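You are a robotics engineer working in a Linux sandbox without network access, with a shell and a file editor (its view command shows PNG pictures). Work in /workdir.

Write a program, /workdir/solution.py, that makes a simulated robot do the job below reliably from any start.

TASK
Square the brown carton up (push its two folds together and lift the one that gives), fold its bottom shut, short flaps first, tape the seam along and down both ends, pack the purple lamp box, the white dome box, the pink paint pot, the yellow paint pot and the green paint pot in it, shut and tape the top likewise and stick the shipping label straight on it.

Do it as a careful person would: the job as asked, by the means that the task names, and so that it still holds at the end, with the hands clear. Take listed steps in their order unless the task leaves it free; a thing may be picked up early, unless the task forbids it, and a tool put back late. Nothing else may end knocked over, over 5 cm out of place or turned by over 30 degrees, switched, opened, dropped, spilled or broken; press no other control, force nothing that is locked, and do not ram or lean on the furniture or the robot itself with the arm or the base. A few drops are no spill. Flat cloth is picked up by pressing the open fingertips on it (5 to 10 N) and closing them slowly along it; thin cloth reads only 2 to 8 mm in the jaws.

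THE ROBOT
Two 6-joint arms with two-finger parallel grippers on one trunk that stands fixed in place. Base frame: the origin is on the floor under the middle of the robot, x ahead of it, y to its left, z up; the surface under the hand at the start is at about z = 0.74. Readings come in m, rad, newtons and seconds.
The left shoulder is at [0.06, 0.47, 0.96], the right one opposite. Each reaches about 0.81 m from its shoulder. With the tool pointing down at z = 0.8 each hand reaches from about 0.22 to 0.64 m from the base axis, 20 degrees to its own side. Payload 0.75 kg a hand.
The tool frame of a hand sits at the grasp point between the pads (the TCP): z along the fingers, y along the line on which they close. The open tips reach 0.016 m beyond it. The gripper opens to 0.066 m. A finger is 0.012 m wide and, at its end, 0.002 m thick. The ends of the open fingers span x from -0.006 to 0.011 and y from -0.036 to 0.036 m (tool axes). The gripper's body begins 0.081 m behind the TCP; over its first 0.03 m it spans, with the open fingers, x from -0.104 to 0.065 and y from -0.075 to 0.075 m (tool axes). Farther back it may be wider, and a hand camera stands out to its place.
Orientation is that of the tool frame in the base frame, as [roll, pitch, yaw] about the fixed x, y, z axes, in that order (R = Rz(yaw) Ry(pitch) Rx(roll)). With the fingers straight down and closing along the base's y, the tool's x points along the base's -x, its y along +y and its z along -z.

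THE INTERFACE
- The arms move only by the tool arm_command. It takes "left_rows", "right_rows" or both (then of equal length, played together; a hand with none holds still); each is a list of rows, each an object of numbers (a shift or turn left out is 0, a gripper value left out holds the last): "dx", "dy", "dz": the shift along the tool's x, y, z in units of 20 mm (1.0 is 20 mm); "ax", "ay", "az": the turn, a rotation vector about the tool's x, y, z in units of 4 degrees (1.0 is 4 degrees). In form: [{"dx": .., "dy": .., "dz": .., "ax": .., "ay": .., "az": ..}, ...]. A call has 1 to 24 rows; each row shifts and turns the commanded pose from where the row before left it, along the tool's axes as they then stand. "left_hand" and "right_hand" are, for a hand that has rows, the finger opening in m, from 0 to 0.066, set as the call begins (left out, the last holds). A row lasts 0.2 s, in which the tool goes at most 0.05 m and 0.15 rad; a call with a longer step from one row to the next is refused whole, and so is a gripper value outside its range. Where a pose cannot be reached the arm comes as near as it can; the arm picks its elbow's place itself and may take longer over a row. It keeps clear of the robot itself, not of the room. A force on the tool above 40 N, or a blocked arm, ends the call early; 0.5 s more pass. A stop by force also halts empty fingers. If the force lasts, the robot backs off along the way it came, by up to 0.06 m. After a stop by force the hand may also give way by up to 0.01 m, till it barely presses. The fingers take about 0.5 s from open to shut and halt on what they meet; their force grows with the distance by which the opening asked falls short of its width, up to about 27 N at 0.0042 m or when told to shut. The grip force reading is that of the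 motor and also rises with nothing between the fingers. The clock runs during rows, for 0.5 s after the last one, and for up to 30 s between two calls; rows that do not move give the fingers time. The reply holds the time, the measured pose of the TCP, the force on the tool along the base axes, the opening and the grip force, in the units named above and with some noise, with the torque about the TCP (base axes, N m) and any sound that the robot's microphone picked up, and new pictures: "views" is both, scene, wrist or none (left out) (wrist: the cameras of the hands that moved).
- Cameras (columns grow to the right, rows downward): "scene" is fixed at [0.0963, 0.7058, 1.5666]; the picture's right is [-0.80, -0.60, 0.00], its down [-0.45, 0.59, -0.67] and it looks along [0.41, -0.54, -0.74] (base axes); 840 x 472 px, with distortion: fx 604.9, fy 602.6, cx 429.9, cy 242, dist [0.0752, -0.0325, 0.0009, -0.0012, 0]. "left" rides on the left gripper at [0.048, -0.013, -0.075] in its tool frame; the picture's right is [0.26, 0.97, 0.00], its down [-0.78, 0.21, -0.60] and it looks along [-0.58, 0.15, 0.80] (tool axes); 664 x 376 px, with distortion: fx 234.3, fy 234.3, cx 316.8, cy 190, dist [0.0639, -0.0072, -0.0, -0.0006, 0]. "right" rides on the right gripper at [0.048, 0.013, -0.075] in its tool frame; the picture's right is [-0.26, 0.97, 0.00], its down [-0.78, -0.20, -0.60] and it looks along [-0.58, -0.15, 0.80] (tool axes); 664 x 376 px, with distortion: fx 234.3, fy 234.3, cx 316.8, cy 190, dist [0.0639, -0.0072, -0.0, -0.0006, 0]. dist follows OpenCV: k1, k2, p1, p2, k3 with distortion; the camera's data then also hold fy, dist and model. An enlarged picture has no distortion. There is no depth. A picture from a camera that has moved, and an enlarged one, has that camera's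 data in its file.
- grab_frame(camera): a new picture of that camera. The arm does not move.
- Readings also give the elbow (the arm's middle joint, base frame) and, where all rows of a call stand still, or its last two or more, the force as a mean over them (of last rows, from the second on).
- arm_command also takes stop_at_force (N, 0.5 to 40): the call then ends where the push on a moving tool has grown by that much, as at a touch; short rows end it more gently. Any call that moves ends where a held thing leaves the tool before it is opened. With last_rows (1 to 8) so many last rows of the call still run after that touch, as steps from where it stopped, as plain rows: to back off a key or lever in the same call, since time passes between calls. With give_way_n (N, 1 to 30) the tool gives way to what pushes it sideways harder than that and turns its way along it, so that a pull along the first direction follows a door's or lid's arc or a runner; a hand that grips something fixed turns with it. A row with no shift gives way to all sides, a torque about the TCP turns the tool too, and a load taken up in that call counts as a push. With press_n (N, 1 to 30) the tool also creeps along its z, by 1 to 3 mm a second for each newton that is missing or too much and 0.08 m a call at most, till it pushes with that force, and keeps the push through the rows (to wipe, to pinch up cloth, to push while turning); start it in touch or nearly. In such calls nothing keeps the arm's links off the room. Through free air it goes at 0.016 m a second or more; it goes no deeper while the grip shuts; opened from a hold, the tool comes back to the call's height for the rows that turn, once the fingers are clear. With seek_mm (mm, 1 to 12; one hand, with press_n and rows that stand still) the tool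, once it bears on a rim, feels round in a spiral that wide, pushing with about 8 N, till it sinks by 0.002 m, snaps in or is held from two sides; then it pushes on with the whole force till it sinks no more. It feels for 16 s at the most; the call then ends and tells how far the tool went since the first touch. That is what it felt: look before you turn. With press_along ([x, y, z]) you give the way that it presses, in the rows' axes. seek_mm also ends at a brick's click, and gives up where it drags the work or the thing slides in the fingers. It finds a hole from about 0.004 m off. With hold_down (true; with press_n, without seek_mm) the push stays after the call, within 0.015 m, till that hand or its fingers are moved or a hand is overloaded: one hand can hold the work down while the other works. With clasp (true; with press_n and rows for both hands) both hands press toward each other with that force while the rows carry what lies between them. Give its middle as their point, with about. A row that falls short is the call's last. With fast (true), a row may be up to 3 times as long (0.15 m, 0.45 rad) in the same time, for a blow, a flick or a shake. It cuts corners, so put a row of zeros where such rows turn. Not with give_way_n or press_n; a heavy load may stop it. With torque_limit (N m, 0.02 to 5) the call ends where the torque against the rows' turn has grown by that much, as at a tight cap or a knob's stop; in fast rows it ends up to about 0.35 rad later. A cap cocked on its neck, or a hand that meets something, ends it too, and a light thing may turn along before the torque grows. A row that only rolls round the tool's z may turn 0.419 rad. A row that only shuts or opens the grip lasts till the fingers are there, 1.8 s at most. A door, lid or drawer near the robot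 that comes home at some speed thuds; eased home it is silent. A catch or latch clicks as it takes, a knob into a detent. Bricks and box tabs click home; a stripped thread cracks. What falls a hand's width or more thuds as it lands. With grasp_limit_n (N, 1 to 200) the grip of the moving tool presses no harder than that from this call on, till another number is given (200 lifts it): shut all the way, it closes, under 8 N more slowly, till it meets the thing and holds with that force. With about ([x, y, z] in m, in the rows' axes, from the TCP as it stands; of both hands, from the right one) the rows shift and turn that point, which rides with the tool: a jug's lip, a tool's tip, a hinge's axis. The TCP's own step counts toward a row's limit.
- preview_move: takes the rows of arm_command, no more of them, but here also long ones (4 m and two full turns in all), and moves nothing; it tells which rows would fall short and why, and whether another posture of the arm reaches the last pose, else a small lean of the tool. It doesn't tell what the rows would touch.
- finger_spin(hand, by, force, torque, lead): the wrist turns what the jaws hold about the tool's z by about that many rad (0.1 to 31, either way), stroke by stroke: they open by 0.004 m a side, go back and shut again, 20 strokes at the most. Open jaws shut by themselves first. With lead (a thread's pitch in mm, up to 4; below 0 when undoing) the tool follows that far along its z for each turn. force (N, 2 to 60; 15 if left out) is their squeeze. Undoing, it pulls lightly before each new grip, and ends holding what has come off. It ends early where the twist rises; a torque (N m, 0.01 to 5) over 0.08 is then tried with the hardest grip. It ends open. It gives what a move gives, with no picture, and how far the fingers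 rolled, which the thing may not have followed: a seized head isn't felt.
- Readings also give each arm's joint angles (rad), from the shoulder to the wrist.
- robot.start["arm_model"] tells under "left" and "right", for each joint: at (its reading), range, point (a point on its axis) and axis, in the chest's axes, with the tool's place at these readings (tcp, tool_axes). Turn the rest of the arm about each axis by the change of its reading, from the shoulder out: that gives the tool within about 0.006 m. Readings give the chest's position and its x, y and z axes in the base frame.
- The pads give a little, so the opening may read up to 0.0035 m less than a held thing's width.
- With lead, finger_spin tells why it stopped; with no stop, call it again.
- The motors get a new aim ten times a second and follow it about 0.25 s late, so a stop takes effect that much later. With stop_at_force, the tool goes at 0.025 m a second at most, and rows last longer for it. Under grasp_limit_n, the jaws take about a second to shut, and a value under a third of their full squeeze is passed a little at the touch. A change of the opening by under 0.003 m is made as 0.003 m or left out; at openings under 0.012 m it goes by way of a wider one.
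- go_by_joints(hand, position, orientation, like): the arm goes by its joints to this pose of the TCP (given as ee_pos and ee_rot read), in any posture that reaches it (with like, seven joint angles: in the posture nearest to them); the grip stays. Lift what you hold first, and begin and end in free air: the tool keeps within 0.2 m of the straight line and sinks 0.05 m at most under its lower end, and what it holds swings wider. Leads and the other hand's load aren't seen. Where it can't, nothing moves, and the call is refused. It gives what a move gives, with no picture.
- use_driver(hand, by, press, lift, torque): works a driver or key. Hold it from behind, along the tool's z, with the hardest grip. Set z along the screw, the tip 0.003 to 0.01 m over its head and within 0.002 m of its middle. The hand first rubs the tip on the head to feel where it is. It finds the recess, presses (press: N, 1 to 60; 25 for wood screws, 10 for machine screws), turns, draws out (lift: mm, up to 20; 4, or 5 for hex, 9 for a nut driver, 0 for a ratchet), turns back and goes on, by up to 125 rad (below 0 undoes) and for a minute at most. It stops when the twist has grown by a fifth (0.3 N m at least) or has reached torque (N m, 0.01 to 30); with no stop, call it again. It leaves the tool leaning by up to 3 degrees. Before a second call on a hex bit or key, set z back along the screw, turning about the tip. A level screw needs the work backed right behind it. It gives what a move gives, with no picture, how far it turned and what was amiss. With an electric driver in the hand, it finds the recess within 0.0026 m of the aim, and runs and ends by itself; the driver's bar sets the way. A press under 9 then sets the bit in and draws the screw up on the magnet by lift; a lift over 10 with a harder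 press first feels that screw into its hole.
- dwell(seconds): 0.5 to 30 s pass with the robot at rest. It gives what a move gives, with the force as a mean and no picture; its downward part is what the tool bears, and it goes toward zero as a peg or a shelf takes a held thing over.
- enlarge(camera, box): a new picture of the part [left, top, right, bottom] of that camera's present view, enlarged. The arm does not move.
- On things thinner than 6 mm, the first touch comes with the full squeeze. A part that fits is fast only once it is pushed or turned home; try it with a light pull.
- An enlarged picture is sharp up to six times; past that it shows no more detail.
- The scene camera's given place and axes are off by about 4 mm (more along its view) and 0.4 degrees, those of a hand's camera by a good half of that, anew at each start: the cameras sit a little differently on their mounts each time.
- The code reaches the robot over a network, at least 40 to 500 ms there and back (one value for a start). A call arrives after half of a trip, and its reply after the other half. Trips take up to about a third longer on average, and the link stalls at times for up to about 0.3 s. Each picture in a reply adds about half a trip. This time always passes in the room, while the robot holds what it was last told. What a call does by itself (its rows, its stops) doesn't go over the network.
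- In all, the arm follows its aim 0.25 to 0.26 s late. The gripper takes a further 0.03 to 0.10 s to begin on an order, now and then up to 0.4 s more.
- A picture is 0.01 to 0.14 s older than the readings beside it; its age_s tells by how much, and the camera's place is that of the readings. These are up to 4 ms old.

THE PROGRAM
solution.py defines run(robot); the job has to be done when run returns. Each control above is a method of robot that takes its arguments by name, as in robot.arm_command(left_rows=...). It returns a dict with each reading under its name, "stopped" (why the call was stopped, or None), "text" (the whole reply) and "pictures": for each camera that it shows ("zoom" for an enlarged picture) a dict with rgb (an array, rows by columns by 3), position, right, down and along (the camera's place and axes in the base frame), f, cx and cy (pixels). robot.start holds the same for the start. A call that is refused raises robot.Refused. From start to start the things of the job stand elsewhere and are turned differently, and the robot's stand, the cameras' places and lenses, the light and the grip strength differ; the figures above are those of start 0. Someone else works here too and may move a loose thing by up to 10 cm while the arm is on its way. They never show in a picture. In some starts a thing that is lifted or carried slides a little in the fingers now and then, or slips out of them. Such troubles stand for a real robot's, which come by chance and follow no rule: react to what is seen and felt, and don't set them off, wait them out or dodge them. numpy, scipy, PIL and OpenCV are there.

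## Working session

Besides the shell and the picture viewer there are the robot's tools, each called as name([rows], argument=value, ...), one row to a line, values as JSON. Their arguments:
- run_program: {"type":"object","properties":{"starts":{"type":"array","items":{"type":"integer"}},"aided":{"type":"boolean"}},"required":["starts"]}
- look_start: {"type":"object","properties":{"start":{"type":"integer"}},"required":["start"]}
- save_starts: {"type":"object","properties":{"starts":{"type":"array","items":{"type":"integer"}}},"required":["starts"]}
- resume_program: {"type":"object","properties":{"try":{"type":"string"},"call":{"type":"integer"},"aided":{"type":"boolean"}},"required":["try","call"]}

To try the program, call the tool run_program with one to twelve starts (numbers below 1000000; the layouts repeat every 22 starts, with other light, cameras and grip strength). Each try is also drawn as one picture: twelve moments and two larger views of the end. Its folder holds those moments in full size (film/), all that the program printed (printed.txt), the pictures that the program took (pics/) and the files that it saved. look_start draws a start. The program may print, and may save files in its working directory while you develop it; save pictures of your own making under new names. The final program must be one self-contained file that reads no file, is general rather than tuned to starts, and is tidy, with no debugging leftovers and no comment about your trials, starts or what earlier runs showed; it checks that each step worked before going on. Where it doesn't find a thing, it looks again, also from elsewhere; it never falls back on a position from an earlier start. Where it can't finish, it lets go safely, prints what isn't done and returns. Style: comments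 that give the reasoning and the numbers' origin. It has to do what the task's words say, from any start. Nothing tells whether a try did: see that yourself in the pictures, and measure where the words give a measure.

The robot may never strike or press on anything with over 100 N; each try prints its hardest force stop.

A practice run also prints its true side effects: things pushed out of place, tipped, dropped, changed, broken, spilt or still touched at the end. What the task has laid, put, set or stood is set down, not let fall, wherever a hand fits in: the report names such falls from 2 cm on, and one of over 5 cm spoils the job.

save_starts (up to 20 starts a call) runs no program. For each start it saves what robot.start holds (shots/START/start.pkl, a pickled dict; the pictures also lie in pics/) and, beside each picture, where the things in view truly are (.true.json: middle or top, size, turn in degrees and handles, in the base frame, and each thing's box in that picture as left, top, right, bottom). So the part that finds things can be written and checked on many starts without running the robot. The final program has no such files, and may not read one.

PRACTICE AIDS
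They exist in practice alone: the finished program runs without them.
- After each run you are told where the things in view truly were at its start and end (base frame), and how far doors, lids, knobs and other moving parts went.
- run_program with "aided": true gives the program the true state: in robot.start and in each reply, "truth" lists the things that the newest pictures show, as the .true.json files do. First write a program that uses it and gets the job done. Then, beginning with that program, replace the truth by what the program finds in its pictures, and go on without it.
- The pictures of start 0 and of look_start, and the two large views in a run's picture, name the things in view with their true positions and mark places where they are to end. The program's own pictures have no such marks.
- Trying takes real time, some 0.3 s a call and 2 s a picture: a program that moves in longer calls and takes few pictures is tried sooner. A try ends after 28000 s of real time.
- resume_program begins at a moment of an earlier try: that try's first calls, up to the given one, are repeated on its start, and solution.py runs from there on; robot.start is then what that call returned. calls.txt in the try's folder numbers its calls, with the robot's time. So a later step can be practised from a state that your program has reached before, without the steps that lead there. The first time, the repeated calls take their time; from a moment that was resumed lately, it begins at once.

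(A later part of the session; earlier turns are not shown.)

View /workdir/v/m1.png

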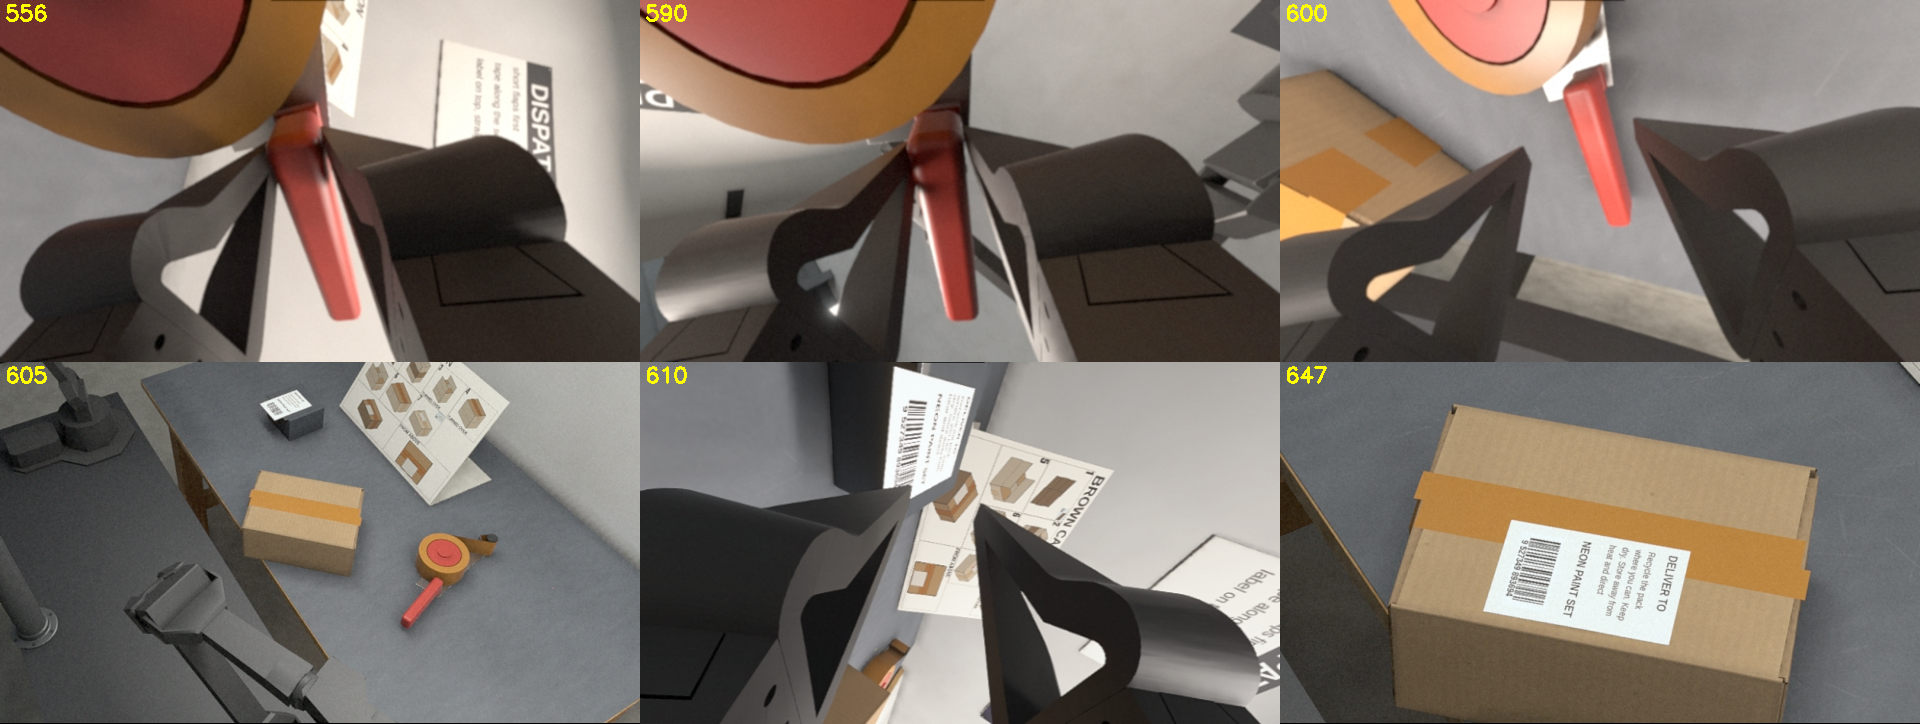

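View /workdir/runs/106_start126/film.png

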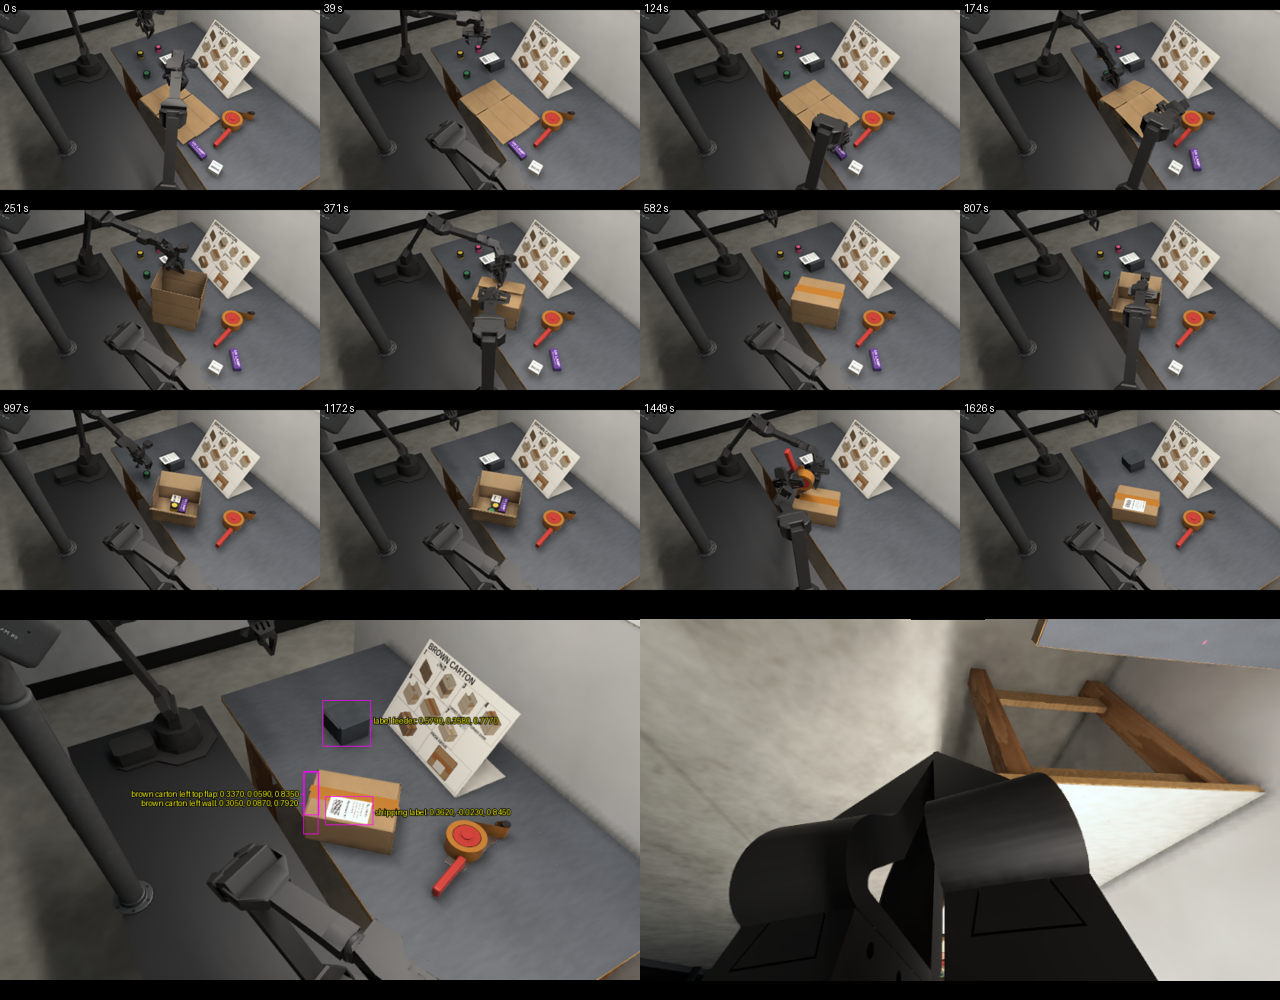

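```bash
cd /workdir && for d in runs/106_start*; do echo "== $d $(cmp -s $d/solution.py solution.py && echo same-file)"; uniq -c $d/printed.txt; done; echo; python dev/lint.py; python -m py_compile solution.py && echo compiles; grep -nE "^\s*(import|from) " solution.py; grep -nEi "open\(|pickle|imwrite|imread|np\.load|truth|self\.save|self\.note|\blog\(|start [0-9]|trial|TODO|debug" solution.py; wc -l solution.py
```

```text
== runs/106_start105 same-file
      1 Trouble: the lamp was moved.
      1 The carton is packed, taped and labelled.
== runs/106_start117 same-file
      1 The carton is packed, taped and labelled.
== runs/106_start118 same-file
      1 Trouble: a move was stopped (stopped in row 19 (right hand): the held thing left the tool; the commanded pose is now the measured one).
     10 Trouble: the right hand finds no room.
      1 Stopped, as the step failed each time. Not done: tape the top, stick the label on.
== runs/106_start119 same-file
      1 The carton is packed, taped and labelled.
== runs/106_start120 same-file
      1 Trouble: neither hand can move the green.
      1 The carton is packed, taped and labelled.
== runs/106_start121 same-file
      1 The carton is packed, taped and labelled.
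== runs/106_start122 same-file
      1 Trouble: the tape does not take.
      1 The carton is packed, taped and labelled.
== runs/106_start123 same-file
      1 The carton is packed, taped and labelled.
== runs/106_start124 same-file
      1 Trouble: the lamp was moved.
      1 The carton is packed, taped and labelled.
== runs/106_start125 same-file
      1 The carton is packed, taped and labelled.
== runs/106_start126 same-file
      1 The carton is packed, taped and labelled.
== runs/106_start127 same-file
      1 The carton is packed, taped and labelled.

unused globals {'run'}
attrs never read set()
methods never used set()
self attrs undefined set()
longest line 148
compiles
7:from contextlib import suppress
9:import cv2
10:import numpy as np
11:from scipy.ndimage import gaussian_filter, map_coordinates
12:from scipy.optimize import least_squares
13:from scipy.spatial.distance import cdist
14:from scipy.spatial.transform import Rotation
1049:        return np.log(np.maximum(rgb.min(2), 0.2)) / 0.4
1060:    for level in [0.7] if name in COLOURS else np.log([0.8, 0.62, 0.48]) / 0.4:
1949:    def break_open(self, tracks):
1974:            self.break_open(tracks)
2706 solution.py
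```

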